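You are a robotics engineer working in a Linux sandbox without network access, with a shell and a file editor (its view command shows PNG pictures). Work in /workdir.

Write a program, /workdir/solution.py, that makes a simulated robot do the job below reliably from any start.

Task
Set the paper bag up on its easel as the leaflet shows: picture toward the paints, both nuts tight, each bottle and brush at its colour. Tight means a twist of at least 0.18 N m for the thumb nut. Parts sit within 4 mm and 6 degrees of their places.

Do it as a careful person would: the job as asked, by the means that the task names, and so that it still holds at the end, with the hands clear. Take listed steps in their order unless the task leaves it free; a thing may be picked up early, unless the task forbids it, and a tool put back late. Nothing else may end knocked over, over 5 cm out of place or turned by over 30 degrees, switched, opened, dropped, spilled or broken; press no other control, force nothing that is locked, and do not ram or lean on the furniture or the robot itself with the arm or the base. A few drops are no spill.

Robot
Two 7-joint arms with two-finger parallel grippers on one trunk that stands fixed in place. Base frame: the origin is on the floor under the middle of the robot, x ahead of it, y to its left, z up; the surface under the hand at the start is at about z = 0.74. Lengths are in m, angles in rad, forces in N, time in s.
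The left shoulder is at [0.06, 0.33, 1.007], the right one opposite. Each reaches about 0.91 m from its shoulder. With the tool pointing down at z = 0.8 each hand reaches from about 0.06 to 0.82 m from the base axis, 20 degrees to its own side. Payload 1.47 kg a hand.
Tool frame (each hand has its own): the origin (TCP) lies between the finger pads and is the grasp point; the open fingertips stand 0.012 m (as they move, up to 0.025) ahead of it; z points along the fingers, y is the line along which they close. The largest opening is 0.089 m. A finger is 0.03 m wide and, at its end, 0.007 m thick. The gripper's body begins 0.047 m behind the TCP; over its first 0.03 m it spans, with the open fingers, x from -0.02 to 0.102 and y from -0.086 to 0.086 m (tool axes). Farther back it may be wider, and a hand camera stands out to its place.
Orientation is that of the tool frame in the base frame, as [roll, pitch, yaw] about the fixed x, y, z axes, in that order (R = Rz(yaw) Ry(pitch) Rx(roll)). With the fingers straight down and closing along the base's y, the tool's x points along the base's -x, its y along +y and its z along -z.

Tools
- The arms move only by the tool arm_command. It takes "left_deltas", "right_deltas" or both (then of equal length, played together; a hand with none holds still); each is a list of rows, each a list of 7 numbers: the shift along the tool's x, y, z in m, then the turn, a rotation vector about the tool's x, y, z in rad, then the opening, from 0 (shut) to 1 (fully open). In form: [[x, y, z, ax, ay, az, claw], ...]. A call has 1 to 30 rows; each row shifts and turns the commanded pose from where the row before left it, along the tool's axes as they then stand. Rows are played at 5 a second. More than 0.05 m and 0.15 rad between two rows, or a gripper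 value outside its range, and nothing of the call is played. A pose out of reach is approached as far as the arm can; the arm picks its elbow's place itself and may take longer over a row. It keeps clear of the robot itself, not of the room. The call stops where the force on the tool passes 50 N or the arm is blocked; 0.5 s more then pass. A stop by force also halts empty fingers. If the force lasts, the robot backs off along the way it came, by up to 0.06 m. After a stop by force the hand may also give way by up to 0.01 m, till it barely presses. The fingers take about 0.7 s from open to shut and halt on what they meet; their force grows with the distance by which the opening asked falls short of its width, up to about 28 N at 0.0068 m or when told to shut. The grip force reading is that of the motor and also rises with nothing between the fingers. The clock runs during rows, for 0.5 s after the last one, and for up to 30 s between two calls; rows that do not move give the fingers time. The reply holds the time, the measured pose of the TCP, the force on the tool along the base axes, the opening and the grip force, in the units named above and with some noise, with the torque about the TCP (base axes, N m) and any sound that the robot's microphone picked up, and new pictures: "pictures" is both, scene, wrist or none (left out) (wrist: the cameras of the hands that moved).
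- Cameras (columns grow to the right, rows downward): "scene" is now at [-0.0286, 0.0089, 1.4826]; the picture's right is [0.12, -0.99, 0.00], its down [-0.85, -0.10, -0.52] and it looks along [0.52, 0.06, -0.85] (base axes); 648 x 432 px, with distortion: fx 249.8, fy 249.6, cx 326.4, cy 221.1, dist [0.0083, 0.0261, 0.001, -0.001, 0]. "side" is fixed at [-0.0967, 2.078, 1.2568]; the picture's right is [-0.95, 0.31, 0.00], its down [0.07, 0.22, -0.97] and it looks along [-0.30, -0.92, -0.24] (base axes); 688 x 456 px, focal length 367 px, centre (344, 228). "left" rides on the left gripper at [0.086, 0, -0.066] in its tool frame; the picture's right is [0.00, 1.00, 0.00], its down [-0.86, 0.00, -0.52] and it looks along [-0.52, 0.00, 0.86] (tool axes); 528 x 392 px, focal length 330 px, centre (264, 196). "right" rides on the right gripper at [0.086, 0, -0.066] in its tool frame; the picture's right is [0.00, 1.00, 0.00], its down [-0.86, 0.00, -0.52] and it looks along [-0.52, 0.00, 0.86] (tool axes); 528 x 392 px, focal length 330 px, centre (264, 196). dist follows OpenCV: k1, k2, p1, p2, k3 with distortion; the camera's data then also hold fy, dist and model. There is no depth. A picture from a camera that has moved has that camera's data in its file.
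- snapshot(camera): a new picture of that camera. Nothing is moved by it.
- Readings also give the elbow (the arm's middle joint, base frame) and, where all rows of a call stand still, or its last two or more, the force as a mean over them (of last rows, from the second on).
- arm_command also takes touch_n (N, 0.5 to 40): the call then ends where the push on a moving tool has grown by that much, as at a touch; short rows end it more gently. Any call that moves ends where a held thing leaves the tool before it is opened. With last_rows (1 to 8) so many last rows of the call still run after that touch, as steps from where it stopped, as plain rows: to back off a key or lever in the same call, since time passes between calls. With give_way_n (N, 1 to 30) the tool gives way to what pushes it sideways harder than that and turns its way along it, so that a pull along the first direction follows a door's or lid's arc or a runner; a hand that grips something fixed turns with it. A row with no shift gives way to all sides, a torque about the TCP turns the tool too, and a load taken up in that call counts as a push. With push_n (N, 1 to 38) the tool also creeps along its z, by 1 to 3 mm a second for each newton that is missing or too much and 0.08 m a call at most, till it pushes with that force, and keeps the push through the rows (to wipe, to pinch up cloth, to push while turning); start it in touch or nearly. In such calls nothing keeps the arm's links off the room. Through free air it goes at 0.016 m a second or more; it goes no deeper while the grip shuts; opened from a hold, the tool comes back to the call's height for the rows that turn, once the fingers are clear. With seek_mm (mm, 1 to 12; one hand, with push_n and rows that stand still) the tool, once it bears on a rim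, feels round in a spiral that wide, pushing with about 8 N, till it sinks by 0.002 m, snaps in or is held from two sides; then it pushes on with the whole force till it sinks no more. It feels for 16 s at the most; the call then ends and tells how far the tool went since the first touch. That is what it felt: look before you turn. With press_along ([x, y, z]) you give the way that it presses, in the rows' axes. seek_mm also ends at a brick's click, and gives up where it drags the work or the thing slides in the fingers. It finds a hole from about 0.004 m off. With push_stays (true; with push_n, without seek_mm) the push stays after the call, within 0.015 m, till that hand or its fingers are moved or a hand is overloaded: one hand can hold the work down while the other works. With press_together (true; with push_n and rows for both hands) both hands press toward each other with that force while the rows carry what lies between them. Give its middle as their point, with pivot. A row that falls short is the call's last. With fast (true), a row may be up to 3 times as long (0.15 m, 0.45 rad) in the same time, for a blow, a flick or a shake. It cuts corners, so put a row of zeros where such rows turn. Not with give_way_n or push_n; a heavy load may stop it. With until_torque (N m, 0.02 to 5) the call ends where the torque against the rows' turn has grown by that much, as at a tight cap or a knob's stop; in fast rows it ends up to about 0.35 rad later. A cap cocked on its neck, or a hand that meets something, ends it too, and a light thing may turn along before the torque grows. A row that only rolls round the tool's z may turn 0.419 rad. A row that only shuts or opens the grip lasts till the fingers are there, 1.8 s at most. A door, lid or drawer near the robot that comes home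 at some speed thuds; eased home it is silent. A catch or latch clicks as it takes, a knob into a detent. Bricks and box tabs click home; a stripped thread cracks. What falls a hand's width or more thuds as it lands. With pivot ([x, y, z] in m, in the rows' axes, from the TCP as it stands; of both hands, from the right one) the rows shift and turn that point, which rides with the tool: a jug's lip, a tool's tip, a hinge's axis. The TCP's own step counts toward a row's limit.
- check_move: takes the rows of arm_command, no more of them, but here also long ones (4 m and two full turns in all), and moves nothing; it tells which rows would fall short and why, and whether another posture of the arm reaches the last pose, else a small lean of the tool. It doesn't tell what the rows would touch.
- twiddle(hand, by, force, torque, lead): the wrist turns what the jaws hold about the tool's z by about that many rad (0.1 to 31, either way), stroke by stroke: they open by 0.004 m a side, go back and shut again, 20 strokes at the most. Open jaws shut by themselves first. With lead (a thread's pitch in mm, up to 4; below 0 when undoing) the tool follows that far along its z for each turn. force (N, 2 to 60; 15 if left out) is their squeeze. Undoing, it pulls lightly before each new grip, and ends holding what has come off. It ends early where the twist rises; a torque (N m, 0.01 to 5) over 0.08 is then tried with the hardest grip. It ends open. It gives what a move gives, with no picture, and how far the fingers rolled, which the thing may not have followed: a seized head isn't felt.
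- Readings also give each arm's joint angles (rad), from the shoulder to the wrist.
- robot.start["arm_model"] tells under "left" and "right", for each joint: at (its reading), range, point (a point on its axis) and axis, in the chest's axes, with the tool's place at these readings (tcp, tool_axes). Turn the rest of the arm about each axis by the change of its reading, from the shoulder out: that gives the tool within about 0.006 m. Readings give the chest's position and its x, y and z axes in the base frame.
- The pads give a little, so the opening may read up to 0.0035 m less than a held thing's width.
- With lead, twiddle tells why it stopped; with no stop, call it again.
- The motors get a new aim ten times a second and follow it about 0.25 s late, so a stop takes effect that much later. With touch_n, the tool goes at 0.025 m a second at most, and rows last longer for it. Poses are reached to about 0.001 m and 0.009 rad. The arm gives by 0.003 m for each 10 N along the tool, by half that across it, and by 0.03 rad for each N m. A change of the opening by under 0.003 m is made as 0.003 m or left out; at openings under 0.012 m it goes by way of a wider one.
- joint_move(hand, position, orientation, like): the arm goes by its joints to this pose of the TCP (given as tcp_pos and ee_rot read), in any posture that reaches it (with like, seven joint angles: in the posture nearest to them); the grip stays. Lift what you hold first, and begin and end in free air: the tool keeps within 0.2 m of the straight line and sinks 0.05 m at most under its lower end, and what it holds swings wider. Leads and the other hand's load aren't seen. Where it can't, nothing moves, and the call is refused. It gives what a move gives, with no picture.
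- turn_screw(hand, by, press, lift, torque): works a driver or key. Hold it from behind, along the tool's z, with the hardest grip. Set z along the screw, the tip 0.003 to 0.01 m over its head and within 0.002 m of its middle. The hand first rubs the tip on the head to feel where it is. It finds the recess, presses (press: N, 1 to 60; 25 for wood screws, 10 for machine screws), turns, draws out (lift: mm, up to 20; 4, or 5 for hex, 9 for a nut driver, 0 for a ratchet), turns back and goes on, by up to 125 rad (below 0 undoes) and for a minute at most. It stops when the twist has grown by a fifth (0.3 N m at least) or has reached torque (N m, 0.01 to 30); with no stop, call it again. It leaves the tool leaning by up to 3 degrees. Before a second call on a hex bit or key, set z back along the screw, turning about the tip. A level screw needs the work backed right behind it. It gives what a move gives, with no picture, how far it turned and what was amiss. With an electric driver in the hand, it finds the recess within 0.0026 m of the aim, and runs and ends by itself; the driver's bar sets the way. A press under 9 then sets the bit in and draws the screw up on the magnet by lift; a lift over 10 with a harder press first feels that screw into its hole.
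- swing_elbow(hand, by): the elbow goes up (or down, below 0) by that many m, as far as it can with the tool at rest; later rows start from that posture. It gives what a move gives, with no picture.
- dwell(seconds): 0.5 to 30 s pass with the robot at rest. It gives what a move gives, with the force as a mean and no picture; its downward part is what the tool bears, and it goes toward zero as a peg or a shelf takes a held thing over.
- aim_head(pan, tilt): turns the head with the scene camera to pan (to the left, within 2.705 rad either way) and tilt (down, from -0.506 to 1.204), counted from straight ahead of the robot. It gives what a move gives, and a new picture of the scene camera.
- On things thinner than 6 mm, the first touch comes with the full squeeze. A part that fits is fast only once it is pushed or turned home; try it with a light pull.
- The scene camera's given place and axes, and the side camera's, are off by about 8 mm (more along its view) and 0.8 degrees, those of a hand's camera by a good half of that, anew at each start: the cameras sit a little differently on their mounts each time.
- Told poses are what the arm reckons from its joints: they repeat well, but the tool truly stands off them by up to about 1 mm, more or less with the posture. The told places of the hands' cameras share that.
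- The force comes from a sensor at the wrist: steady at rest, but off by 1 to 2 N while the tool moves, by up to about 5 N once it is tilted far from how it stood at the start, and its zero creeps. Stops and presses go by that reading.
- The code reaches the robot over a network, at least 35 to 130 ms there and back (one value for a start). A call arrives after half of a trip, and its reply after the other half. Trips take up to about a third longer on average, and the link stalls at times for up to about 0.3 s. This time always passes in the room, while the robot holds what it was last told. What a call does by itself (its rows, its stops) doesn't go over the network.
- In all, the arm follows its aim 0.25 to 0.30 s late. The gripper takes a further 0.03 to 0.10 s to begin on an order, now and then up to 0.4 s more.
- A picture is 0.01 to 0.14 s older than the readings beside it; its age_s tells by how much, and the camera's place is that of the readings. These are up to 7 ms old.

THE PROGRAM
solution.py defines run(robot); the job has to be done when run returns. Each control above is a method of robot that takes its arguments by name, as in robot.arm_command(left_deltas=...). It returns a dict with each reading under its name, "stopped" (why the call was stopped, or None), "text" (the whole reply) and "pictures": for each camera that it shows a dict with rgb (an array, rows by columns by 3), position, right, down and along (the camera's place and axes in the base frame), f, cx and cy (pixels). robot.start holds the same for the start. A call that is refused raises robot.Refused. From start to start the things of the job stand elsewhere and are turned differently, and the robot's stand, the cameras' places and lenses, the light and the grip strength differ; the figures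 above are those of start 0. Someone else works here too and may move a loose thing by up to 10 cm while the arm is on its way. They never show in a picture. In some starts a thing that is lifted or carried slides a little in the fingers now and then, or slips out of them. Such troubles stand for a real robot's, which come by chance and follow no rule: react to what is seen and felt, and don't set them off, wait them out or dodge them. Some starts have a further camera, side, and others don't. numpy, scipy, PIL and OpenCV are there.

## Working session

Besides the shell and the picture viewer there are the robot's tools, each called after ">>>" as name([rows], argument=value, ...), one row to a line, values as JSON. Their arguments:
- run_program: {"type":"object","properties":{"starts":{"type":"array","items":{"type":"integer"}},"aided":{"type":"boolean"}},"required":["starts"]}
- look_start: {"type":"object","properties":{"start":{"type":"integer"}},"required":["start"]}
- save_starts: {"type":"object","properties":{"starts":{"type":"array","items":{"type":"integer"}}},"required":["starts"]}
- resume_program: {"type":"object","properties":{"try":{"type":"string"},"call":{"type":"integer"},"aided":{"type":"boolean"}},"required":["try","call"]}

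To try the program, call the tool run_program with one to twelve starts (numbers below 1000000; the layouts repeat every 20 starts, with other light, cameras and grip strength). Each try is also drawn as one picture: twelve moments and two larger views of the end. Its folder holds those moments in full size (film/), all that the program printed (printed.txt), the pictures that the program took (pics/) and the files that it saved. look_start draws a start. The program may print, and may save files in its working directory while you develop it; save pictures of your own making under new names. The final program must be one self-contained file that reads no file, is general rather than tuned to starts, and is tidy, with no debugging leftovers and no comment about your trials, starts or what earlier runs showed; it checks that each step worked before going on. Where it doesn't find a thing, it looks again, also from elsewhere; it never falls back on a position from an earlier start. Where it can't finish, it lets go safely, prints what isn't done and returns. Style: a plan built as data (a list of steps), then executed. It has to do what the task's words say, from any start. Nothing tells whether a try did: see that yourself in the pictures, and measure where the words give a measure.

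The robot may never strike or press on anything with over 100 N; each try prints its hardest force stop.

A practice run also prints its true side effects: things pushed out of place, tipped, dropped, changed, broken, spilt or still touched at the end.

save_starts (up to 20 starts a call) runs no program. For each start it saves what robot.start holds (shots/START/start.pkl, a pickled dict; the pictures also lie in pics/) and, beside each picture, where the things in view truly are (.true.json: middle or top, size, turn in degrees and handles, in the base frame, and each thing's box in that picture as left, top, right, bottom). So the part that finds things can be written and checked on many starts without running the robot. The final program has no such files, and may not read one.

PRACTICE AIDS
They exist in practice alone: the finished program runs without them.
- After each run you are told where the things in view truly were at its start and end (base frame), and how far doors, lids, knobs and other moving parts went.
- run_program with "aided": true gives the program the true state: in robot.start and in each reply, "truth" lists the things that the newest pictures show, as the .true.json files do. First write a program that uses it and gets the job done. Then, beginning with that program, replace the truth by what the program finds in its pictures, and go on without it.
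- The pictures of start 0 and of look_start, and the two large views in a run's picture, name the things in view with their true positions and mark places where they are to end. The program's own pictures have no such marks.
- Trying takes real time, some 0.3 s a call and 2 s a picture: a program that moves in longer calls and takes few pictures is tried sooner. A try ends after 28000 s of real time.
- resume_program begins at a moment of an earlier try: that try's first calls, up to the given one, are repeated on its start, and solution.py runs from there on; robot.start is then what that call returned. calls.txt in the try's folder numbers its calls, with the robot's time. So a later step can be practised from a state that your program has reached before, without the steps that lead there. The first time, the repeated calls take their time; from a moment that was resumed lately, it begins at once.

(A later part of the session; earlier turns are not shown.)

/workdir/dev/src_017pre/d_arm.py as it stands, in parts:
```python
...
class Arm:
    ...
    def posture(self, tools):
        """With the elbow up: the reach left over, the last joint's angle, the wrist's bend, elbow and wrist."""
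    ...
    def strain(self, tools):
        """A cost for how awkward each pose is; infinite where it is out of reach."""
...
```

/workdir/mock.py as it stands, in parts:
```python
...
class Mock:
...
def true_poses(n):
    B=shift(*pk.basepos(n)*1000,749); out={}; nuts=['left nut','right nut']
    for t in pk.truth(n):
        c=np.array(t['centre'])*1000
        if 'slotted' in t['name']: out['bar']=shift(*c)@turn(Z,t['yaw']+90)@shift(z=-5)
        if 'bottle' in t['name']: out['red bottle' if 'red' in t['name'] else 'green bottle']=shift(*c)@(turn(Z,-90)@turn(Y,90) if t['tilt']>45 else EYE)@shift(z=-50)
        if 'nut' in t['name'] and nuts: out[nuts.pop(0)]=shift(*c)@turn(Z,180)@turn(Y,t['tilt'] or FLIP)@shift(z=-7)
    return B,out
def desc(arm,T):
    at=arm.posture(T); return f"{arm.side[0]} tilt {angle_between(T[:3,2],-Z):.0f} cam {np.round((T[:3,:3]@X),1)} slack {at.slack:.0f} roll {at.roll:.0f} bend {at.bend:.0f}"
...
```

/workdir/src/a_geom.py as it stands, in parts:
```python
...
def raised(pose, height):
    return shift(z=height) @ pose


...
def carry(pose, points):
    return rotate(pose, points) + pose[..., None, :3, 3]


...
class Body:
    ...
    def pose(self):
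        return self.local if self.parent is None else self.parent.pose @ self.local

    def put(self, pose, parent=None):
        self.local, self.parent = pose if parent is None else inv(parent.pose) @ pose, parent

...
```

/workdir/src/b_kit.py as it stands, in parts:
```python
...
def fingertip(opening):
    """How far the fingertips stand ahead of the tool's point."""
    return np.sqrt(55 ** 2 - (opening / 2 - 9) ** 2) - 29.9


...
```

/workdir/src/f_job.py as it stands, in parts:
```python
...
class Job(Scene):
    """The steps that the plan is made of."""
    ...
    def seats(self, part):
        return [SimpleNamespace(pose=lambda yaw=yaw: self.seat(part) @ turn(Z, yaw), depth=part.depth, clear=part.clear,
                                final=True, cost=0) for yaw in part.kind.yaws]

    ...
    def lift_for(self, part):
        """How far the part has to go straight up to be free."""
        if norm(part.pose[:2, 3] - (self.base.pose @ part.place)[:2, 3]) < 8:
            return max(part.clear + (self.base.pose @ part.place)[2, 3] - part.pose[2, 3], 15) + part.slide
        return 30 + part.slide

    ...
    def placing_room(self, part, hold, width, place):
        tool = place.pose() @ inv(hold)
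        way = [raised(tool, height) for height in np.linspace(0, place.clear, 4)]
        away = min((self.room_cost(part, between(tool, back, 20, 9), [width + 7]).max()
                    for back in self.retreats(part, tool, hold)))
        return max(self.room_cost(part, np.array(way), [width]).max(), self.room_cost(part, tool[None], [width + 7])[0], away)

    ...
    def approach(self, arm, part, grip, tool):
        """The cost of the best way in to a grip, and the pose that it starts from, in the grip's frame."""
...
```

```bash
cd /workdir && cat src/b_kit.py && cat dv.py && diff dev/src_016pre/b_kit.py src/b_kit.py | head -80
```

```text
# ------------------------------------------------------------------ the hand

DOWN = np.diag([-1.0, 1, -1, 1])
LENS = shift(86, 0, -66) @ turn(Y, -31.2) @ turn(Z, 90)
WIDE_OPEN = 89


def fingertip(opening):
    """How far the fingertips stand ahead of the tool's point."""
    return np.sqrt(55 ** 2 - (opening / 2 - 9) ** 2) - 29.9


@cache
def hand(opening):
    """The gripper as boxes, and the same filled with balls for measuring clearances."""
    tip, pad = fingertip(opening), opening / 2
    finger = [(15, 0, 6.5, -14, 0), (15, 0, 13, -48, -14), (15, 3, 23, -68, -42), (8, 15, 45, -92, -58)]
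    boxes = [((-x, x), sorted([side * (pad + inner), side * (pad + outer)]), (tip + back, tip + front))
             for x, inner, outer, back, front in finger for side in (1, -1)]
    boxes += [(span(46), span(100), (-80, -47)), (span(74), span(104), (-150, -80)),
              ((-60, -37), span(40), (-120, -80)), ((72, 114), span(28), (-100, -60)),
              ((37, 85), span(12), (-135, -90)), (span(84), span(84), (-290, -150))]
    balls = []
    for limits in np.array(boxes, float):
        sizes = limits[:, 1] - limits[:, 0]
        radius = min(sizes.min() / 2, 25)
        counts = np.ceil((sizes - 2 * radius) / max(1.3 * radius, 7)).astype(int) + 1
        steps = [np.linspace(low + radius, high - radius, count) for (low, high), count in zip(limits, counts)]
        balls += [(*centre, radius) for centre in product(*steps)] + [(*corner, 0) for corner in product(*limits)]
    return SimpleNamespace(shape=Shape([box(*limits, drawn=False) for limits in boxes]), balls=np.array(balls))


def hand_clearance(tools, opening, planes, step=1):
    balls = hand(round(opening)).balls[::step]
    return clearance(carry(tools, balls[:, :3]), balls[:, 3], planes)


def grips_on(shape, width, spots, yaws, pitches, depths, sides=(0,), play=8, lying=False):
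    """The ways to hold a shape: the tool's pose in its frame, the jaws' width, their play, and a cost.

    depths tell how far the fingertips go past a spot; for a lying shape, how far their lowest corner goes below it.
    """
    ways = np.array(list(product(range(len(spots)), yaws, pitches, depths, sides)), float)
    spot, none = np.array(spots, float)[ways[:, 0].astype(int)], np.zeros(len(ways))
    if lying:
        slant = np.radians(ways[:, 2])
        ways[:, 3] = (ways[:, 3] - abs((15 - ways[:, 4] * np.sign(slant)) * np.cos(slant))) / abs(np.sin(slant))
    tools = (twist(np.c_[spot, none, none, ways[:, 1]]) @ twist(np.c_[none, none, none, none, -ways[:, 2], none])
             @ DOWN @ twist(np.c_[ways[:, 4], none, ways[:, 3] - fingertip(width), none, none, none]))
    pad = np.array(list(product(np.arange(-14, 15, 2), [width / 2 - 1], fingertip(width) - np.arange(0.5, 38, 1))))
    area = 2.0 * (gaps(shape.planes, carry(tools, pad)).min(-1) < 0).sum(-1)
    fit = (area >= (8 if lying else 40)) & (hand_clearance(tools, width + 2 * play, shape.planes) > min(play, 4) - 1)
    cost = 120 / area.clip(25, 200) + norm(spot[:, :2], axis=1) / 60 + abs(ways[:, 4]) / 20 + 4 / play + lying
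    return [SimpleNamespace(tool=tool, width=width, play=play, cost=price, lying=lying)
            for tool, price in zip(tools[fit], cost[fit])]


# ------------------------------------------------------------------- the kit
# Each thing has its origin in the middle of its underside, x to the back of the easel and y to the left.

TABLE_HEIGHT, BOARD_THICKNESS, RACK_TOP, RACK_FLOOR = 740, 9, 22, 4
BASE_TOP, WELL_FLOOR, POST_X, POST_Y, WELL_X = 30, 10, 35, 73.5, -35
POST_HEIGHT, STUD_HEIGHT, BAR_THICKNESS, NUT_HEIGHT, NUT_RISE = 191, 21, 10, 14, 6
POST_TOP = WELL_FLOOR + POST_HEIGHT
WELLS = {'red': (100, 33.4, (190, 60, 50)), 'green': (40, 33.4, (60, 110, 75)),
         'black': (-55, 13, (60, 60, 60)), 'blue': (-105, 13, (70, 100, 180))}
FACING_FRONT, LYING, TIPPING = turn(Y, -90), turn(Y, 90), [EYE, turn(Y, 30), turn(Y, -30)]
ALL_ROUND, PITCHES, STEEP = range(0, 360, 30), range(-80, 81, 10), [*range(-90, -39, 10), *range(40, 91, 10)]

BASE_OUTLINE = oblong(span(140), span(270))
BASE_HOLES = [(outline, (110, 80, 50)) for outline in
              [oblong(span(24.8, POST_X), span(24.8, y)) for y in (POST_Y, -POST_Y)]
              + [ring(size, 24, (WELL_X, y)) for y, size, _ in WELLS.values()]]
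BASE_MARKS = [(oblong(span(7.9, -62.6), span(23.4, y)), rgb) for y, _, rgb in WELLS.values()]
BASE = Shape([Prism(BASE_OUTLINE, (0, BASE_TOP))], [loop(outline, BASE_TOP) for outline, _ in BASE_HOLES + BASE_MARKS])

BOARD = Shape([box(span(330, -20), span(820), (-BOARD_THICKNESS, 0))])
RACKS = Shape([box(span(50, -35), span(180, 280), (0, RACK_TOP)), box(span(60, 70), span(220, 280), (0, RACK_TOP)),
               box(span(40, 70), span(150, -275), (0, RACK_TOP))],
              [loop(hole, RACK_TOP) for hole in [oblong(span(25, -35), span(25, y)) for y in (235, 325)]
               + [oblong(span(7, 70), span(135, 280)), ring(13, 12, (70, -235)), ring(13, 12, (70, -315))]])
TABLE = Shape([box((-235, 600), span(2000), (-99, -BOARD_THICKNESS), drawn=False)])
KEEP_OUT = [Shape([box(*limits, drawn=False)]) for limits in
            [((185, 600), (-600, 150), (-9, 270)), ((-20, 600), (465, 900), (-9, 115)),
             ((270, 600), span(2000), (-9, 999)), (span(3000), (-999, -660), (-9, 999))]]
WORK_AREA = Shape([box((-240, 185), (-640, 500), (-15, 260), drawn=False), box((185, 300), (-640, 500), (-15, 45), drawn=False)])
UNKNOWN_ROOM = Shape([box((200, 999), span(2000), (0, 990), drawn=False), box(span(2000), (-999, -560), (0, 2000), drawn=False)])
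UNSURVEYED = Shape([box((-235, 185), span(1000), (0, 110), drawn=False)])


class Kind:
    """A kind of part and the ways to hold it.

    rests: how it may come to lie; spares: how it may be put down; yaws: the turns about z that leave it alike;
    flips: whether it has no top; lookalikes: the turns after which it looks much the same without being so.
    """

    def __init__(self, shape, grips, colour, rests, spares, yaws=(0, 180), flips=False, lookalikes=()):
        self.shape, self.grips, self.colour, self.rests, self.spares = shape, grips, colour, np.array(rests), spares
        self.yaws, self.flips, self.round, self.lookalikes = yaws, flips, yaws is ALL_ROUND, lookalikes
        self.size = np.ptp(shape.corners, axis=0)


@cache
def upright():
    half, groove, top = 11.8, 3.4, POST_HEIGHT
    shape = Shape([box((-half, -groove), span(2 * half), (0, top), 'pine'), box((groove, half), span(2 * half), (0, top), 'pine'),
                   box(span(2 * groove), span(12), (20, top), drawn=False), box(span(2 * groove), span(2 * half), (0, 20)),
                   drum(6, (top, top + STUD_HEIGHT))])
    grips = grips_on(shape, 24, [(0, 0, 175), (0, 0, 150), (0, 0, 110)], range(0, 360, 90), PITCHES, [18])
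    for play in (8, 3):
        grips += grips_on(shape, 24, [(0, 0, z) for z in range(175, 0, -31)], range(0, 360, 90), STEEP, [9], play=play, lying=True)
    ends, lying = shift(z=top) @ turn(Y, 180), [LYING @ turn(Z, roll) for roll in range(0, 360, 90)]
    return Kind(shape, grips, 'pine', [EYE, *lying[:2]], lying, lookalikes=[turn(Z, 90), ends, ends @ turn(Z, 90)])


@cache
def bag():
    handle = [(170, -29.5), (190, -29.5), (205, -23), (214, -8), (214, 8), (205, 23), (190, 29.5), (170, 29.5)]
    arc = np.linspace(0, np.pi, 13)
    cords = [loop(np.c_[170 + (42.5 - inset) * np.sin(arc) ** 0.85, (29.3 - inset) * np.cos(arc)], 1.8 * side, side * Z, FACING_FRONT)
             for inset, side in product((0, 2.6), (1, -1))]
    front = [('pine', span(132), (0, 10)), ('blue', span(119), (10, 20)), ('pine', span(132), (160, 170))]
    front += [(colour, span(6.4, side * y), (10, 160)) for side in (1, -1) for colour, y in (('pine', 63), ('blue', 56.6))]
    shape = Shape([box(span(4.8), span(132.6), (0, 170)), Prism(np.array(handle), span(5), drawn=False, frame=FACING_FRONT)],
                  [loop(oblong((10, 160), span(119.6)), 2.4, frame=FACING_FRONT), *cords],
                  [box((-2.4, -2.3), ys, zs, colour) for colour, ys, zs in front] + [box((2.3, 2.4), span(132), (0, 170), 'kraft')])
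    grips = grips_on(shape, 5, [(0, y, 165) for y in (-30, 0, 30)], (90, 270), PITCHES, [14])
    by_handle = grips_on(shape, 5, [(0, y, 204) for y in (-12, 0, 12)], (90, 270), range(-80, 81, 5), [12, 20])
    for grip in by_handle:
        grip.cost += 2.5
    for play in (8, 3):
        grips += grips_on(shape, 59, [(0, 0, 188)], (0, 180), (-90, -82, 82, 90), [1], play=play, lying=True)
    lying = [LYING, FACING_FRONT]
    return Kind(shape, grips + by_handle, 'blue', [EYE, *lying], lying, yaws=(0,),
                lookalikes=[turn(Z, 180), *(shift(z=170) @ turn(axis, 180) for axis in (X, Y))])


@cache
def bar():
    zs = 0, BAR_THICKNESS
    shape = Shape([box(xs, span(77), zs, 'teal') for xs in ((-13.9, -6), (6, 13.9))]
                  + [box(span(27.8), ys, zs, 'teal') for ys in ((-98, -38.5), (38.5, 98))],
                  [loop(ring(7.8, 12, (0, y)), z, face) for y in (POST_Y, -POST_Y) for z, face in zip(zs, (-Z, Z))])
    pitches, depths = range(-50, 51, 10), np.arange(-12, 4, 1.5)
    grips = grips_on(shape, 28, [(0, y, 5) for y in (-50, -25, 0, 25, 50)], (90, 270), pitches, depths)
    by_rail = grips_on(shape, 8, [(-10, 0, 5), (10, 0, 5)], (90, 270), pitches, depths, play=2.6)
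    return Kind(shape, grips + by_rail, 'teal', [EYE, LYING], TIPPING, flips=True)


@cache
def nut():
    collar = 4
    shape = Shape([drum(27.6, (collar, NUT_HEIGHT), 'ochre'), drum(16, (0, collar), 'ochre')],
                  [loop(ring(6.7, 12), 0, -Z), loop(ring(6.7, 12), NUT_HEIGHT)])
    grips = grips_on(shape, 27, [(0, 0, 7)], ALL_ROUND, range(-60, 61, 10), (-2, 0.5, 3, 5.2), (-7, 0, 7), play=7)
    grips += grips_on(shape, 27, [(0, 0, 9)], (0, 180), range(70, 291, 10), (-1, 1, 3, 6), (-7, -3, 0, 3, 7), play=7)
    rests, spares = ([turn(Y, tilt) for tilt in tilts] for tilts in ((0, 45, 90, 135, 180), (0, 30, 55, 90, 100, 180)))
    return Kind(shape, grips, 'ochre', rests, spares, yaws=ALL_ROUND, lookalikes=[shift(z=NUT_HEIGHT + collar) @ turn(Y, 180)])


@cache
def bottle(colour):
    size, stripes = 31.7, (1.5, 5.3, 24.3, 40.6, 63.8, 68)
    shape = Shape([drum(25.2, (77.2, 99.8), 'white'), drum(size, (68, 77.2), colour, rims=False, taper=0.86),
                   drum(29, (0, 1.5), drawn=False)]
                  + [drum(size, zs, paint, rims=False) for zs, paint in zip(pairwise(stripes), cycle((colour, 'black')))],
                  [band(size, z) for z in stripes[:-1]] + [band(25.2, 77.6)])
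    grips = (grips_on(shape, 25, [(0, 0, 90)], ALL_ROUND, range(-30, 31, 10), [8])
             + grips_on(shape, size, [(0, 0, 60)], ALL_ROUND, PITCHES, [10, 14]))
    grips += grips_on(shape, size, [(0, 0, z) for z in (60, 45, 30, 15)], (0, 180), STEEP, [7], (-7, 0, 7), play=3, lying=True)
    return Kind(shape, grips, colour, [EYE, LYING], [EYE, LYING], yaws=ALL_ROUND)


@cache
def brush(colour):
    shape = Shape([drum(11.4, (0, 85), colour), drum(11.4, (85, 103.5), colour, rims=False, taper=0.91),
                   drum(10.3, (103.5, 129.5), rims=False, taper=0.91), drum(9.2, (129.5, 138), 'rust', rims=False),
                   drum(9, (138, 150), 'rust', rims=False, taper=0.08)],
                  [band(10.4, 103.5), band(9.4, 129.3)])
    grips = grips_on(shape, 11.4, [(0, 0, 100), (0, 0, 85)], ALL_ROUND, PITCHES, [4, 10])
    for play in (8, 3):
        grips += grips_on(shape, 11.4, [(0, 0, z) for z in range(110, 0, -20)], (0, 180), STEEP, [4], play=play, lying=True)
    return Kind(shape, grips, colour, [EYE, LYING], [LYING], yaws=ALL_ROUND, lookalikes=[shift(z=150) @ turn(Y, 180)])


class Part(Body):
    """A part with its place on the base, the heights over that at which it enters and is clear, and its racks."""

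    def __init__(self, name, sort, place, depth, clear, racks=(), slide=20):
        super().__init__(sort.shape)
        self.name, self.kind, self.place, self.depth, self.clear = name, sort, shift(*place), depth, clear
        self.racks, self.slide = [shift(*rack, RACK_FLOOR) for rack in racks], slide
        self.seated = self.tight = self.jammed = False
        self.hold = self.last_seen = None
        self.failed_grips, self.mistaken = [], []

    def lose(self):
        if self.local is not None:
            self.last_seen = self.middle
        self.seated = self.tight = self.jammed = False
        self.put(None)


def kit():
    well, groove = BASE_TOP - WELL_FLOOR, POST_TOP - BASE_TOP
    nut_z, stud = POST_TOP + BAR_THICKNESS + NUT_RISE, STUD_HEIGHT - BAR_THICKNESS - NUT_RISE
    parts = [Part('right upright', upright(), (POST_X, -POST_Y, WELL_FLOOR), well, well + 14, [(-35, 235), (-35, 325)]),
             Part('left upright', upright(), (POST_X, POST_Y, WELL_FLOOR), well, well + 14, [(-35, 325), (-35, 235)]),
             Part('bag', bag(), (POST_X, 0, BASE_TOP), groove, groove + STUD_HEIGHT + 10, [(71, 280)], slide=8),
             Part('bar', bar(), (POST_X, 0, POST_TOP), STUD_HEIGHT, 53),
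             Part('left nut', nut(), (POST_X, POST_Y, nut_z), stud, stud + 14),
             Part('right nut', nut(), (POST_X, -POST_Y, nut_z), stud, stud + 14)]
    parts += [Part(f'{colour} bottle', bottle(colour), (WELL_X, WELLS[colour][0], WELL_FLOOR), well, well + 14)
              for colour in ('red', 'green')]
    parts += [Part(f'{colour} brush', brush(colour), (WELL_X, WELLS[colour][0], WELL_FLOOR), well, well + 14,
                   [(70, y) for y in ys]) for colour, ys in (('black', (-315, -235)), ('blue', (-235, -315)))]
    return {part.name: part for part in parts}


"""dev helpers: load the sources, draw overlays"""
import pickle,glob,sys,time,cv2,numpy as np
from mont import mont
import pk
np.set_printoptions(suppress=True,linewidth=200,precision=2)
for f in sorted(glob.glob('/workdir/src/[a-y]_*.py')): exec(compile(open(f).read(),f,'exec'))
def overlay(view,bodies,blockers=(),k=2,crop=None,rot=True):
    im=cv2.resize(view.rgb[:,:,::-1].copy(),None,fx=k,fy=k,interpolation=cv2.INTER_CUBIC)
    for b in bodies:
        if b.pose is None: continue
        e=edge_offsets(b,view,[x for x in [*bodies,*blockers] if x.pose is not None],2)
        for p,o,s in zip(view.pixels(e.local),e.offset,e.strength):
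            c=(0,255,0) if abs(o)<0.6 and s>0.2 else (0,255,255) if abs(o)<1.2 and s>0.2 else (255,0,255)
            cv2.circle(im,tuple(np.round(((p+.5)*k-.5)*8).astype(int)),6,c,-1,cv2.LINE_AA,3)
    if crop is not None:
        c=((view.project(np.array([crop[0]]))[0]+.5)*k).astype(int); h=crop[1]
        c=np.clip(c,h,np.array(im.shape[1::-1])-h); im=im[c[1]-h:c[1]+h,c[0]-h:c[0]+h]
    return cv2.rotate(im,cv2.ROTATE_180) if rot else im
67c67
< FACING_FRONT = turn(Y, -90)
---
> FACING_FRONT, LYING, TIPPING = turn(Y, -90), turn(Y, 90), [EYE, turn(Y, 30), turn(Y, -30)]
79c79,81
<                box(span(40, 70), span(150, -275), (0, RACK_TOP))])
---
>                box(span(40, 70), span(150, -275), (0, RACK_TOP))],
>               [loop(hole, RACK_TOP) for hole in [oblong(span(25, -35), span(25, y)) for y in (235, 325)]
>                + [oblong(span(7, 70), span(135, 280)), ring(13, 12, (70, -235)), ring(13, 12, (70, -315))]])
83a86
> WORK_AREA = Shape([box((-240, 185), (-640, 500), (-15, 260), drawn=False), box((185, 300), (-640, 500), (-15, 45), drawn=False)])
89c92
<     """A kind of part: how it can be held and lie, which turns about z leave it alike, and if it can be flipped."""
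---
>     """A kind of part and the ways to hold it.
91,94c94,101
<     def __init__(self, shape, grips, colour, rests, yaws=(0, 180), flips=False, lookalikes=()):
<         self.shape, self.grips, self.colour, self.rests = shape, grips, colour, np.array(rests)
<         self.lookalikes = lookalikes
<         self.yaws, self.flips, self.round = yaws, flips, yaws is ALL_ROUND
---
>     rests: how it may come to lie; spares: how it may be put down; yaws: the turns about z that leave it alike;
>     flips: whether it has no top; lookalikes: the turns after which it looks much the same without being so.
>     """
> 
>     def __init__(self, shape, grips, colour, rests, spares, yaws=(0, 180), flips=False, lookalikes=()):
>         self.shape, self.grips, self.colour, self.rests, self.spares = shape, grips, colour, np.array(rests), spares
>         self.yaws, self.flips, self.round, self.lookalikes = yaws, flips, yaws is ALL_ROUND, lookalikes
>         self.size = np.ptp(shape.corners, axis=0)
105,107c112,114
<         grips += grips_on(shape, 24, [(0, 0, z) for z in (175, 140, 105, 75)], range(0, 360, 90), STEEP, [9], play=play, lying=True)
<     ends = shift(z=top) @ turn(Y, 180)
<     return Kind(shape, grips, 'pine', [turn(Y, 90), turn(Y, 90) @ turn(Z, 90)], lookalikes=[turn(Z, 90), ends, ends @ turn(Z, 90)])
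---
>         grips += grips_on(shape, 24, [(0, 0, z) for z in range(175, 0, -31)], range(0, 360, 90), STEEP, [9], play=play, lying=True)
>     ends, lying = shift(z=top) @ turn(Y, 180), [LYING @ turn(Z, roll) for roll in range(0, 360, 90)]
>     return Kind(shape, grips, 'pine', [EYE, *lying[:2]], lying, lookalikes=[turn(Z, 90), ends, ends @ turn(Z, 90)])
112a120,124
>     arc = np.linspace(0, np.pi, 13)
>     cords = [loop(np.c_[170 + (42.5 - inset) * np.sin(arc) ** 0.85, (29.3 - inset) * np.cos(arc)], 1.8 * side, side * Z, FACING_FRONT)
>              for inset, side in product((0, 2.6), (1, -1))]
>     front = [('pine', span(132), (0, 10)), ('blue', span(119), (10, 20)), ('pine', span(132), (160, 170))]
>     front += [(colour, span(6.4, side * y), (10, 160)) for side in (1, -1) for colour, y in (('pine', 63), ('blue', 56.6))]
114,117c126,127
<                   [loop(oblong((10, 160), span(119.6)), 2.4, frame=FACING_FRONT)],
<                   [box((-2.4, -2.3), ys, zs, colour) for colour, ys, zs in
<                    [('pine', span(132), (0, 10)), ('blue', span(119), (10, 20)), ('pine', span(132), (160, 170))]
<                    + [(colour, span(6.4, side * y), (10, 160)) for side in (1, -1) for colour, y in (('pine', 63), ('blue', 56.6))]])
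---
>                   [loop(oblong((10, 160), span(119.6)), 2.4, frame=FACING_FRONT), *cords],
>                   [box((-2.4, -2.3), ys, zs, colour) for colour, ys, zs in front] + [box((2.3, 2.4), span(132), (0, 170), 'kraft')])
124c134,136
<     return Kind(shape, grips + by_handle, 'blue', [turn(Y, 90), turn(Y, -90)], yaws=(0,), lookalikes=[turn(Z, 180)])
---
>     lying = [LYING, FACING_FRONT]
>     return Kind(shape, grips + by_handle, 'blue', [EYE, *lying], lying, yaws=(0,),
>                 lookalikes=[turn(Z, 180), *(shift(z=170) @ turn(axis, 180) for axis in (X, Y))])
136c148
<     return Kind(shape, grips + by_rail, 'teal', [EYE, turn(Y, 90)], flips=True)
---
>     return Kind(shape, grips + by_rail, 'teal', [EYE, LYING], TIPPING, flips=True)
141,142c153,155
<     zs = 0, NUT_HEIGHT
<     shape = Shape([drum(27.6, zs, 'ochre')], [loop(ring(6.7, 12), z, face) for z, face in zip(zs, (-Z, Z))])
---
>     collar = 4
>     shape = Shape([drum(27.6, (collar, NUT_HEIGHT), 'ochre'), drum(16, (0, collar), 'ochre')],
>                   [loop(ring(6.7, 12), 0, -Z), loop(ring(6.7, 12), NUT_HEIGHT)])
144c157,159
<     return Kind(shape, grips, 'ochre', [EYE, turn(Y, 45), turn(Y, 90)], yaws=ALL_ROUND, flips=True)
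---
>     grips += grips_on(shape, 27, [(0, 0, 9)], (0, 180), range(70, 291, 10), (-1, 1, 3, 6), (-7, -3, 0, 3, 7), play=7)
>     rests, spares = ([turn(Y, tilt) for tilt in tilts] for tilts in ((0, 45, 90, 135, 180), (0, 30, 55, 90, 100, 180)))
>     return Kind(shape, grips, 'ochre', rests, spares, yaws=ALL_ROUND, lookalikes=[shift(z=NUT_HEIGHT + collar) @ turn(Y, 180)])
156,157c171,172
<     grips += grips_on(shape, size, [(0, 0, 60), (0, 0, 45)], (0, 180), STEEP, [7], (-7, 0, 7), play=3, lying=True)
<     return Kind(shape, grips, colour, [EYE, turn(Y, 90)], yaws=ALL_ROUND)
---
>     grips += grips_on(shape, size, [(0, 0, z) for z in (60, 45, 30, 15)], (0, 180), STEEP, [7], (-7, 0, 7), play=3, lying=True)
```

```bash
cd /workdir && cat > t44.py <<'EOF'
from mock import *
n=int(sys.argv[1])
robot=Mock(n); B,poses=true_poses(n)
j=Job(robot); j.base.put(B); j.board.put(B); j.keep_out=j.keep_out[1:]
for p in j.parts.values():
    if p.racks: p.put(B@p.racks[0])
    elif p.name in poses: p.put(poses[p.name])
for nm in('right upright','left upright'):
    p=j.parts[nm]; p.put(B@p.place,j.base); p.seated=True
p=j.parts['bag']; print(B[:3,3])
place=j.seats(p)[0]
for arm in j.arms:
    rows=[]
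    for g in p.kind.grips:
        if g.lying: continue
        tool=p.pose@g.tool; hold=inv(g.tool)
        sl=[float(arm.posture(t).slack) for t in (tool,raised(tool,j.lift_for(p)),place.pose()@g.tool,raised(place.pose()@g.tool,place.clear+p.slide))]
        st=[float(arm.strain(t)) for t in (tool,raised(tool,j.lift_for(p)),place.pose()@g.tool,raised(place.pose()@g.tool,place.clear+p.slide))]
        if min(sl)>0: rows.append((min(sl),np.round(sl),np.round(st,1),desc(arm,tool),carry(g.tool,[0,0,fingertip(5)])[0].round(),j.approach(arm,p,g,tool)[0],j.placing_room(p,hold,5,place)))
    for r in sorted(rows,key=lambda r:-r[0])[:25]: print(*r[1:])
EOF
python t44.py 7
```

```text
[678. -54. 749.]
[14. 13. 45. 13.] [4.9 5.  3.8 5.2] l tilt 80 cam [-0.  -0.2  1. ] slack 14 roll -113 bend 98 [ -0. -20. 201.] 2.534052267910037 inf
[14. 13. 45. 13.] [4.9 5.  3.8 5.2] l tilt 80 cam [ 0.   0.2 -1. ] slack 14 roll 67 bend 98 [ -0. -20. 201.] 2.6009017741258216 inf
[15. 14. 45. 12.] [4.8 4.9 3.9 5.4] l tilt 80 cam [-0.  -0.2  1. ] slack 15 roll -113 bend 97 [ -0. -24. 202.] 2.486970311639925 2.6628292425263345
[15. 14. 45. 12.] [4.8 4.9 3.9 5.4] l tilt 80 cam [ 0.   0.2 -1. ] slack 15 roll 67 bend 97 [ -0. -24. 202.] 2.54480682199072 inf
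[12. 11. 47. 14.] [5.2 5.3 3.8 5. ] l tilt 80 cam [-0.  -0.2  1. ] slack 12 roll -113 bend 99 [ -0. -12. 202.] 2.6663116784058385 2.5715182588678456
[12. 11. 47. 14.] [5.2 5.3 3.8 5. ] l tilt 80 cam [ 0.   0.2 -1. ] slack 12 roll 67 bend 99 [ -0. -12. 202.] 2.7390528661107734 inf
[16. 15. 43. 11.] [4.7 4.7 3.9 5.6] l tilt 80 cam [-0.  -0.2  1. ] slack 16 roll -114 bend 97 [ -0. -32. 201.] 2.4013214955791473 inf
[11. 11. 48. 15.] [5.3 5.5 3.8 4.9] l tilt 80 cam [-0.  -0.2  1. ] slack 11 roll -112 bend 99 [ -0.  -8. 201.] 2.705863596292889 inf
[11. 11. 48. 15.] [5.3 5.5 3.8 4.9] l tilt 80 cam [ 0.   0.2 -1. ] slack 11 roll 68 bend 99 [ -0.  -8. 201.] 2.7821583161646553 inf
[10.  9. 49. 16.] [5.7 5.9 3.7 4.8] l tilt 80 cam [-0.  -0.2  1. ] slack 10 roll -112 bend 100 [ -0.   0. 202.] 2.8389050462711185 2.5715182588678456
[10.  9. 49. 16.] [5.7 5.9 3.7 4.8] l tilt 80 cam [ 0.   0.2 -1. ] slack 10 roll 68 bend 100 [ -0.   0. 202.] 2.9135263760879537 2.5715182588678456
[11.  9. 48.  9.] [5.1 5.6 3.4 5.6] l tilt 75 cam [-0.  -0.3  1. ] slack 11 roll -111 bend 98 [ -0.   0. 201.] inf 0.6705959397511461
[11.  9. 48.  9.] [5.1 5.6 3.4 5.6] l tilt 75 cam [ 0.   0.3 -1. ] slack 11 roll 69 bend 98 [ -0.   0. 201.] inf 0.6705959397511461
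[12. 11. 46.  9.] [4.8 5.2 3.5 5.8] l tilt 75 cam [-0.  -0.3  1. ] slack 12 roll -112 bend 97 [ -0.  -7. 199.] 2.7053104335415235 0.8725103844924912
[12. 11. 46.  9.] [4.8 5.2 3.5 5.8] l tilt 75 cam [ 0.   0.3 -1. ] slack 12 roll 68 bend 97 [ -0.  -7. 199.] 2.753908999864878 0.8725103844924912
[ 9.  8. 51. 16.] [5.2 5.6 3.  4.1] l tilt 70 cam [-0.  -0.3  0.9] slack 9 roll -113 bend 96 [ -0.  17. 160.] 2.7893828741520044 inf
[ 9.  8. 51. 16.] [5.2 5.6 3.  4.1] l tilt 70 cam [ 0.   0.3 -0.9] slack 9 roll 67 bend 96 [ -0.  17. 160.] 3.1023701848135845 inf
[13. 11. 46.  7.] [4.7 5.  3.5 6.3] l tilt 75 cam [-0.  -0.3  1. ] slack 13 roll -112 bend 97 [ -0. -12. 201.] 2.681761629960392 0.6705959397511461
[13. 11. 46.  7.] [4.7 5.  3.5 6.3] l tilt 75 cam [ 0.   0.3 -1. ] slack 13 roll 68 bend 97 [ -0. -12. 201.] 2.7237880316374774 1.679805454660021
[15. 13. 44.  7.] [4.5 4.7 3.5 6.7] l tilt 75 cam [-0.  -0.3  1. ] slack 15 roll -112 bend 96 [ -0. -19. 199.] 2.5548936270933513 0.9231766125586353
[15. 13. 44.  7.] [4.5 4.7 3.5 6.7] l tilt 75 cam [ 0.   0.3 -1. ] slack 15 roll 68 bend 96 [ -0. -19. 199.] 2.5972586881029143 inf
[16. 14. 43.  5.] [4.4 4.6 3.6 inf] l tilt 75 cam [-0.  -0.3  1. ] slack 16 roll -112 bend 95 [ -0. -24. 201.] 2.509412926383104 1.3586157333185913
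[16. 14. 43.  5.] [4.4 4.6 3.6 inf] l tilt 75 cam [ 0.   0.3 -1. ] slack 16 roll 68 bend 95 [ -0. -24. 201.] 2.5408129007190468 inf
[ 5.  6. 52. 29.] [inf 7.2 3.6 4. ] l tilt 80 cam [-0.  -0.2  1. ] slack 5 roll -113 bend 101 [ -0.  16. 163.] inf inf
[ 5.  6. 52. 29.] [inf 7.2 3.6 4. ] l tilt 80 cam [ 0.   0.2 -1. ] slack 5 roll 67 bend 101 [ -0.  16. 163.] inf inf
```

```bash
cd /workdir && grep -n "< 72" dev/src_*/f_job.py src/f_job.py | cut -c1-200; ls runs 2>/dev/null | head -3; ls -d */ | head -30; grep -l "" */*107*/dbg.txt 2>/dev/null
```

```text
dev/src_017pre/f_job.py:116:            some = np.flatnonzero((taking < 25) & (low > -5) & (angle_between(tools[:, :3, 2], -Z) < 72))
src/f_job.py:119:            some = np.flatnonzero((taking < 25) & (low > -5) & (angle_between(tools[:, :3, 2], -Z) < 72))
002_start11
003_start16
004_start16
dev/
pics/
runs/
shots/
src/
start0/
v/
runs/015_start107/dbg.txt
```

```bash
cd /workdir && cat src/z_debug.py
```

```text
# ---- development add-on
import pickle as _pickle, time as _time, traceback as _tb, os as _os
np.set_printoptions(suppress=True, linewidth=200, precision=2)
_L = SimpleNamespace(n=0, events=[], t=0.0, calls=0, truth=None, job=None, depth=0)
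def _say(*a):
    with open('dbg.txt', 'a') as f: print(f'[{_L.t:6.1f} #{_L.calls}]', ' ' * _L.depth, *a, file=f)
class _Robot:
    def __init__(s, r): s.r, s.start, s.Refused = r, r.start, r.Refused
    def __getattr__(s, name):
        def call(**k):
            _L.calls += 1
            rep = getattr(s.r, name)(**k)
            _L.t = float(rep.get('time', _L.t) or _L.t); _L.last = rep
            if rep.get('truth'): _L.truth = rep['truth']
            _L.events.append(('call', _L.calls, name, k, {a: b for a, b in rep.items() if a != 'pictures'}))
            if name == 'check_move' and 'fall short' in rep['text']: _say('check_move:', rep['text'][:300].replace('\n', ' '))
            if rep.get('stopped'):
                side = 'left' if 'left_deltas' in k else 'right'
                if 'changed by as much' not in rep['stopped']: _say('   stop:', rep['stopped'][:120], np.array(rep[side + '_wrist_force']), np.array(rep[side + '_ft_torque']))
            for line in rep['text'].split('\n') if name != 'check_move' else []:
                if not line.startswith(('time', 'left_', 'right_', 'chest', 'head pan', 'stops so far', 'stopped in', 'left joints allow', 'right joints allow', 'picture')) and name not in ('snapshot', 'swing_elbow'): _say('   TEXT', line[:200])
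            return rep
        return call
def _name(job, x):
    if x is None: return None
    for k in ('left', 'right', 'base', 'board'):
        if getattr(job, k) is x: return k
    return x.name
def _state(job):
    return dict(parts={k: (p.local, _name(job, p.parent), p.seated, p.tight, p.hold, p.last_seen) for k, p in job.parts.items()}, base=job.base.local, board=job.board.local,
                arms={a.side: dict(pose=a.pose, opening=a.opening, elbow=a.elbow, mount=a.mount.local, held=_name(job, a.held), parked=a.parked, roll=a.roll, aim=a.aim, jaws=a.jaws, sag=a.sag) for a in job.arms},
                surveyed=len(job.keep_out) == len(KEEP_OUT))
def _arg(job, a):
    if isinstance(a, View): return ('view', a.n, a.local)
    if isinstance(a, (Part, Arm)): return ('thing', _name(job, a))
    if isinstance(a, list): return ('list', [_arg(job, b) for b in a])
    if isinstance(a, SimpleNamespace): return ('other', None)
    return ('plain', a)
def _true(part):
    words = {'upright': 'upright', 'bag': 'gift bag', 'bar': 'slotted', 'nut': 'thumb nut', 'red bottle': 'red craft', 'green bottle': 'pine craft', 'black brush': 'black mop', 'blue brush': 'blue mop'}
    key = [w for k, w in words.items() if k in part.name][0] if part.name != 'bar' else 'slotted'
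    c = [t for t in _L.truth or [] if key in t['name']]
    if not c or part.local is None: return ''
    t = min(c, key=lambda t: norm(np.array(t['centre']) * 1000 - part.middle))
    return f"err {(part.middle - np.array(t['centre']) * 1000).round(1)} true tilt {t.get('tilt')} yaw {t.get('yaw')}"
def _where(job, part):
    if part.local is None: return 'not found'
    return f'{untwist(inv(job.base.pose) @ part.pose).round(1)} {_true(part)}'
def _desc(arm, T):
    at = arm.posture(T); return f"{arm.side} tilt {angle_between(T[:3, 2], -Z):.0f} cam {T[:3, 0].round(1)} slack {at.slack:.0f} roll {at.roll:.0f} bend {at.bend:.0f}"
def _wrap(name, before=None, after=None, log=False):
    f = getattr(Job, name)
    def g(job, *a, **k):
        if log: _L.events.append(('vision', _L.calls, name, [_arg(job, x) for x in a], _state(job)))
        if before: _say(name, before(job, *a))
        t = _time.process_time(); _L.depth += 1
        try: r = f(job, *a, **k)
        except Trouble as e: _say('!!', name, e); raise
        finally: _L.depth -= 1
        if after: _say(name, '->', after(job, r, *a), f'cpu {_time.process_time() - t:.1f}')
        return r
    g.__name__ = name; setattr(Job, name, g)
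_photo = Scene.photo
def photo(job, arm=None):
    v = _photo(job, arm); _L.n += 1; v.n = _L.n
    pic = dict(list(_L.last['pictures'].values())[0]); pic['rgb'] = cv2.imencode('.png', pic['rgb'])[1]
    _L.events.append(('photo', _L.calls, v.n, arm and arm.side, pic, _state(job), _L.truth))
    return v
Scene.photo = photo
_wrap('find_easel', after=lambda j, r: untwist(j.base.pose))
_wrap('survey', after=lambda j, r, side: f"base {untwist(j.base.pose)} mount {untwist(getattr(j, side).mount.local)}")
_wrap('take_stock', after=lambda j, r: untwist(inv(j.base.pose) @ j.board.pose))
_wrap('search', after=lambda j, r, p, v: f'{p.name} {[x.n for x in v] if len(v) < 5 else ""} {_where(j, p)}', log=True)
_wrap('find', before=lambda j, p, *a: p.name)
_wrap('resight', after=lambda j, r, p, v: f'{r} {p.name} [{v.n}] {_where(j, p)}', log=True)
_wrap('gauge', after=lambda j, r, p, v, *a: f'{r} {p.name} {[x.n for x in v]} {_where(j, p)} share {agreement(p, v, j.things())[0]:.2f}', log=True)
_wrap('pick', before=lambda j, p, pose, arm, grip, back: f'{p.name} {_desc(arm, pose @ grip.tool)} at {carry(grip.tool, [0, 0, fingertip(grip.width)])[0].round()}',
      after=lambda j, r, p, pose, arm, *a: f'opening {arm.opening:.1f}')
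_wrap('lower_into', before=lambda j, arm, place: f'{arm.held.name} {_desc(arm, place.pose() @ inv(arm.held.local))} final {place.final} at {untwist(inv(j.base.pose) @ place.pose())}')
_wrap('measure_held', after=lambda j, r, arm: f'moved {r:.2f}')
_wrap('steer', after=lambda j, r, arm, pose, pace: f'{r} to {untwist(inv(j.seat(arm.held)) @ pose)[:3]} at {untwist(inv(j.seat(arm.held)) @ arm.held.pose)[:3]} F {arm.force}')
_rise = Arm.rise
def rise(arm, h, pace, **k):
    r = _rise(arm, h, pace, **k)
    if k and arm.held: _say('sink ->', r, untwist(inv(_L.job.seat(arm.held)) @ arm.held.pose)[:3], arm.force)
    return r
Arm.rise = rise
_init = Scene.__init__
def init(j, r): _init(j, r); _L.job = j
Scene.__init__ = init
_wrap('watch', after=lambda j, r, arm, place: _desc(j.other(arm), j.other(arm).pose))
_wrap('confirm', after=lambda j, r, arm, p, pose: f'{r} {p.name}')
_wrap('choose_stroke', after=lambda j, r, p: f'{_desc(r[0], r[1])} sweep {r[2]}')
_wrap('choose_grip', after=lambda j, r, p, places: f'{bool(r)} {p.name} final {places and places[0].final}')
_wrap('tighten', before=lambda j, n: n)
_wrap('inspect', before=lambda j: '')
_wrap('finish', before=lambda j: '')
for _s in PLAN: _s.action = getattr(Job, _s.action.__name__)
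DROPS = {}
_play, _luck = Arm.play, np.random.default_rng()
def play(arm, poses, **until):
    part = arm.held
    if _L.t > TIME_CAP: raise RuntimeError('time cap')
    if part and arm.jaws == 0 and not until and DROPS.get(part.name):
        k = DROPS[part.name][0]
        if k < min(len(poses), 28) or len(poses) > 28:
            k = min(k, 27); DROPS[part.name].pop(0); some = np.array(poses[:k + 2]); rows = arm.rows(some)
            for row in rows[k:]: row[6] = min(1, (arm.opening + 8) / 89)
            arm.read(arm.robot.arm_command(**{arm.side + '_deltas': rows})); arm.aim = some[-1]
            _say('DROP', part.name, k, untwist(inv(_L.job.base.pose) @ part.pose)); print('DROP', part.name)
            arm.held, arm.dropped = None, True; part.lose(); raise Trouble('dropped')
        DROPS[part.name][0] -= len(poses)
    return _play(arm, poses, **until)
Arm.play = play
TIME_CAP = 1500
def drop_some(*groups):
    for group in groups: DROPS.setdefault(_luck.choice(group), []).append(int(_luck.integers(4, 22)))
def only(*words):
    PLAN[:] = SURVEY + [step(s.title, s.action, *s.arguments, after='find the parts') for s in LEAFLET if any(w in s.title for w in words)] + PLAN[-1:]
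_run = run
def run(robot):
    try: _run(_Robot(robot))
    except Exception: _tb.print_exc(); print(_tb.format_exc())
    finally:
        _pickle.dump(dict(start={k: v for k, v in robot.start.items() if k != 'pictures'}, events=_L.events), open('log.pkl', 'wb'))
        _say('end; cpu', round(_time.process_time()))
```

```bash
cd /workdir && for s in 107 108 113 115 119; do for d in runs/*_start$s; do echo $d; grep -E "pick (bag|bar|left upright)|lower_into (bag|bar)" $d/dbg.txt | cut -c1-170; done; done; grep -n "some = np.flat" dev/src_01[56]*/f_job.py | cut -c1-200
```

```text
runs/015_start107
[ 150.4 #83]   pick left upright left tilt 20 cam [0.9 0.  0.3] slack 200 roll 9 bend 33 at [  6.  -0. 158.]
[ 195.8 #114]   pick bag left tilt 80 cam [ 0.  -0.2  1. ] slack 12 roll -112 bend 98 at [ -0. -24. 202.]
[ 217.6 #127]   lower_into bag left tilt 80 cam [-0.  -0.2  1. ] slack 45 roll -115 bend 73 final True at [34.49  0.12 30.    0.01  0.   -0.03]
[ 255.7 #149]   pick bar left tilt 50 cam [ 0.1 -0.6  0.8] slack 171 roll -140 bend 65 at [ -0. -59.  13.]
[ 275.5 #159]   lower_into bar left tilt 50 cam [-0.  -0.6  0.8] slack 42 roll -97 bend 69 final True at [ 34.84   0.36 201.     0.01  -0.01 179.87]
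runs/*_start108
runs/*_start113
runs/*_start115
runs/*_start119grep: runs/*_start108/dbg.txt: No such file or directory
grep: runs/*_start113/dbg.txt: No such file or directory
grep: runs/*_start115/dbg.txt: No such file or directory
grep: runs/*_start119/dbg.txt: No such file or directory
```

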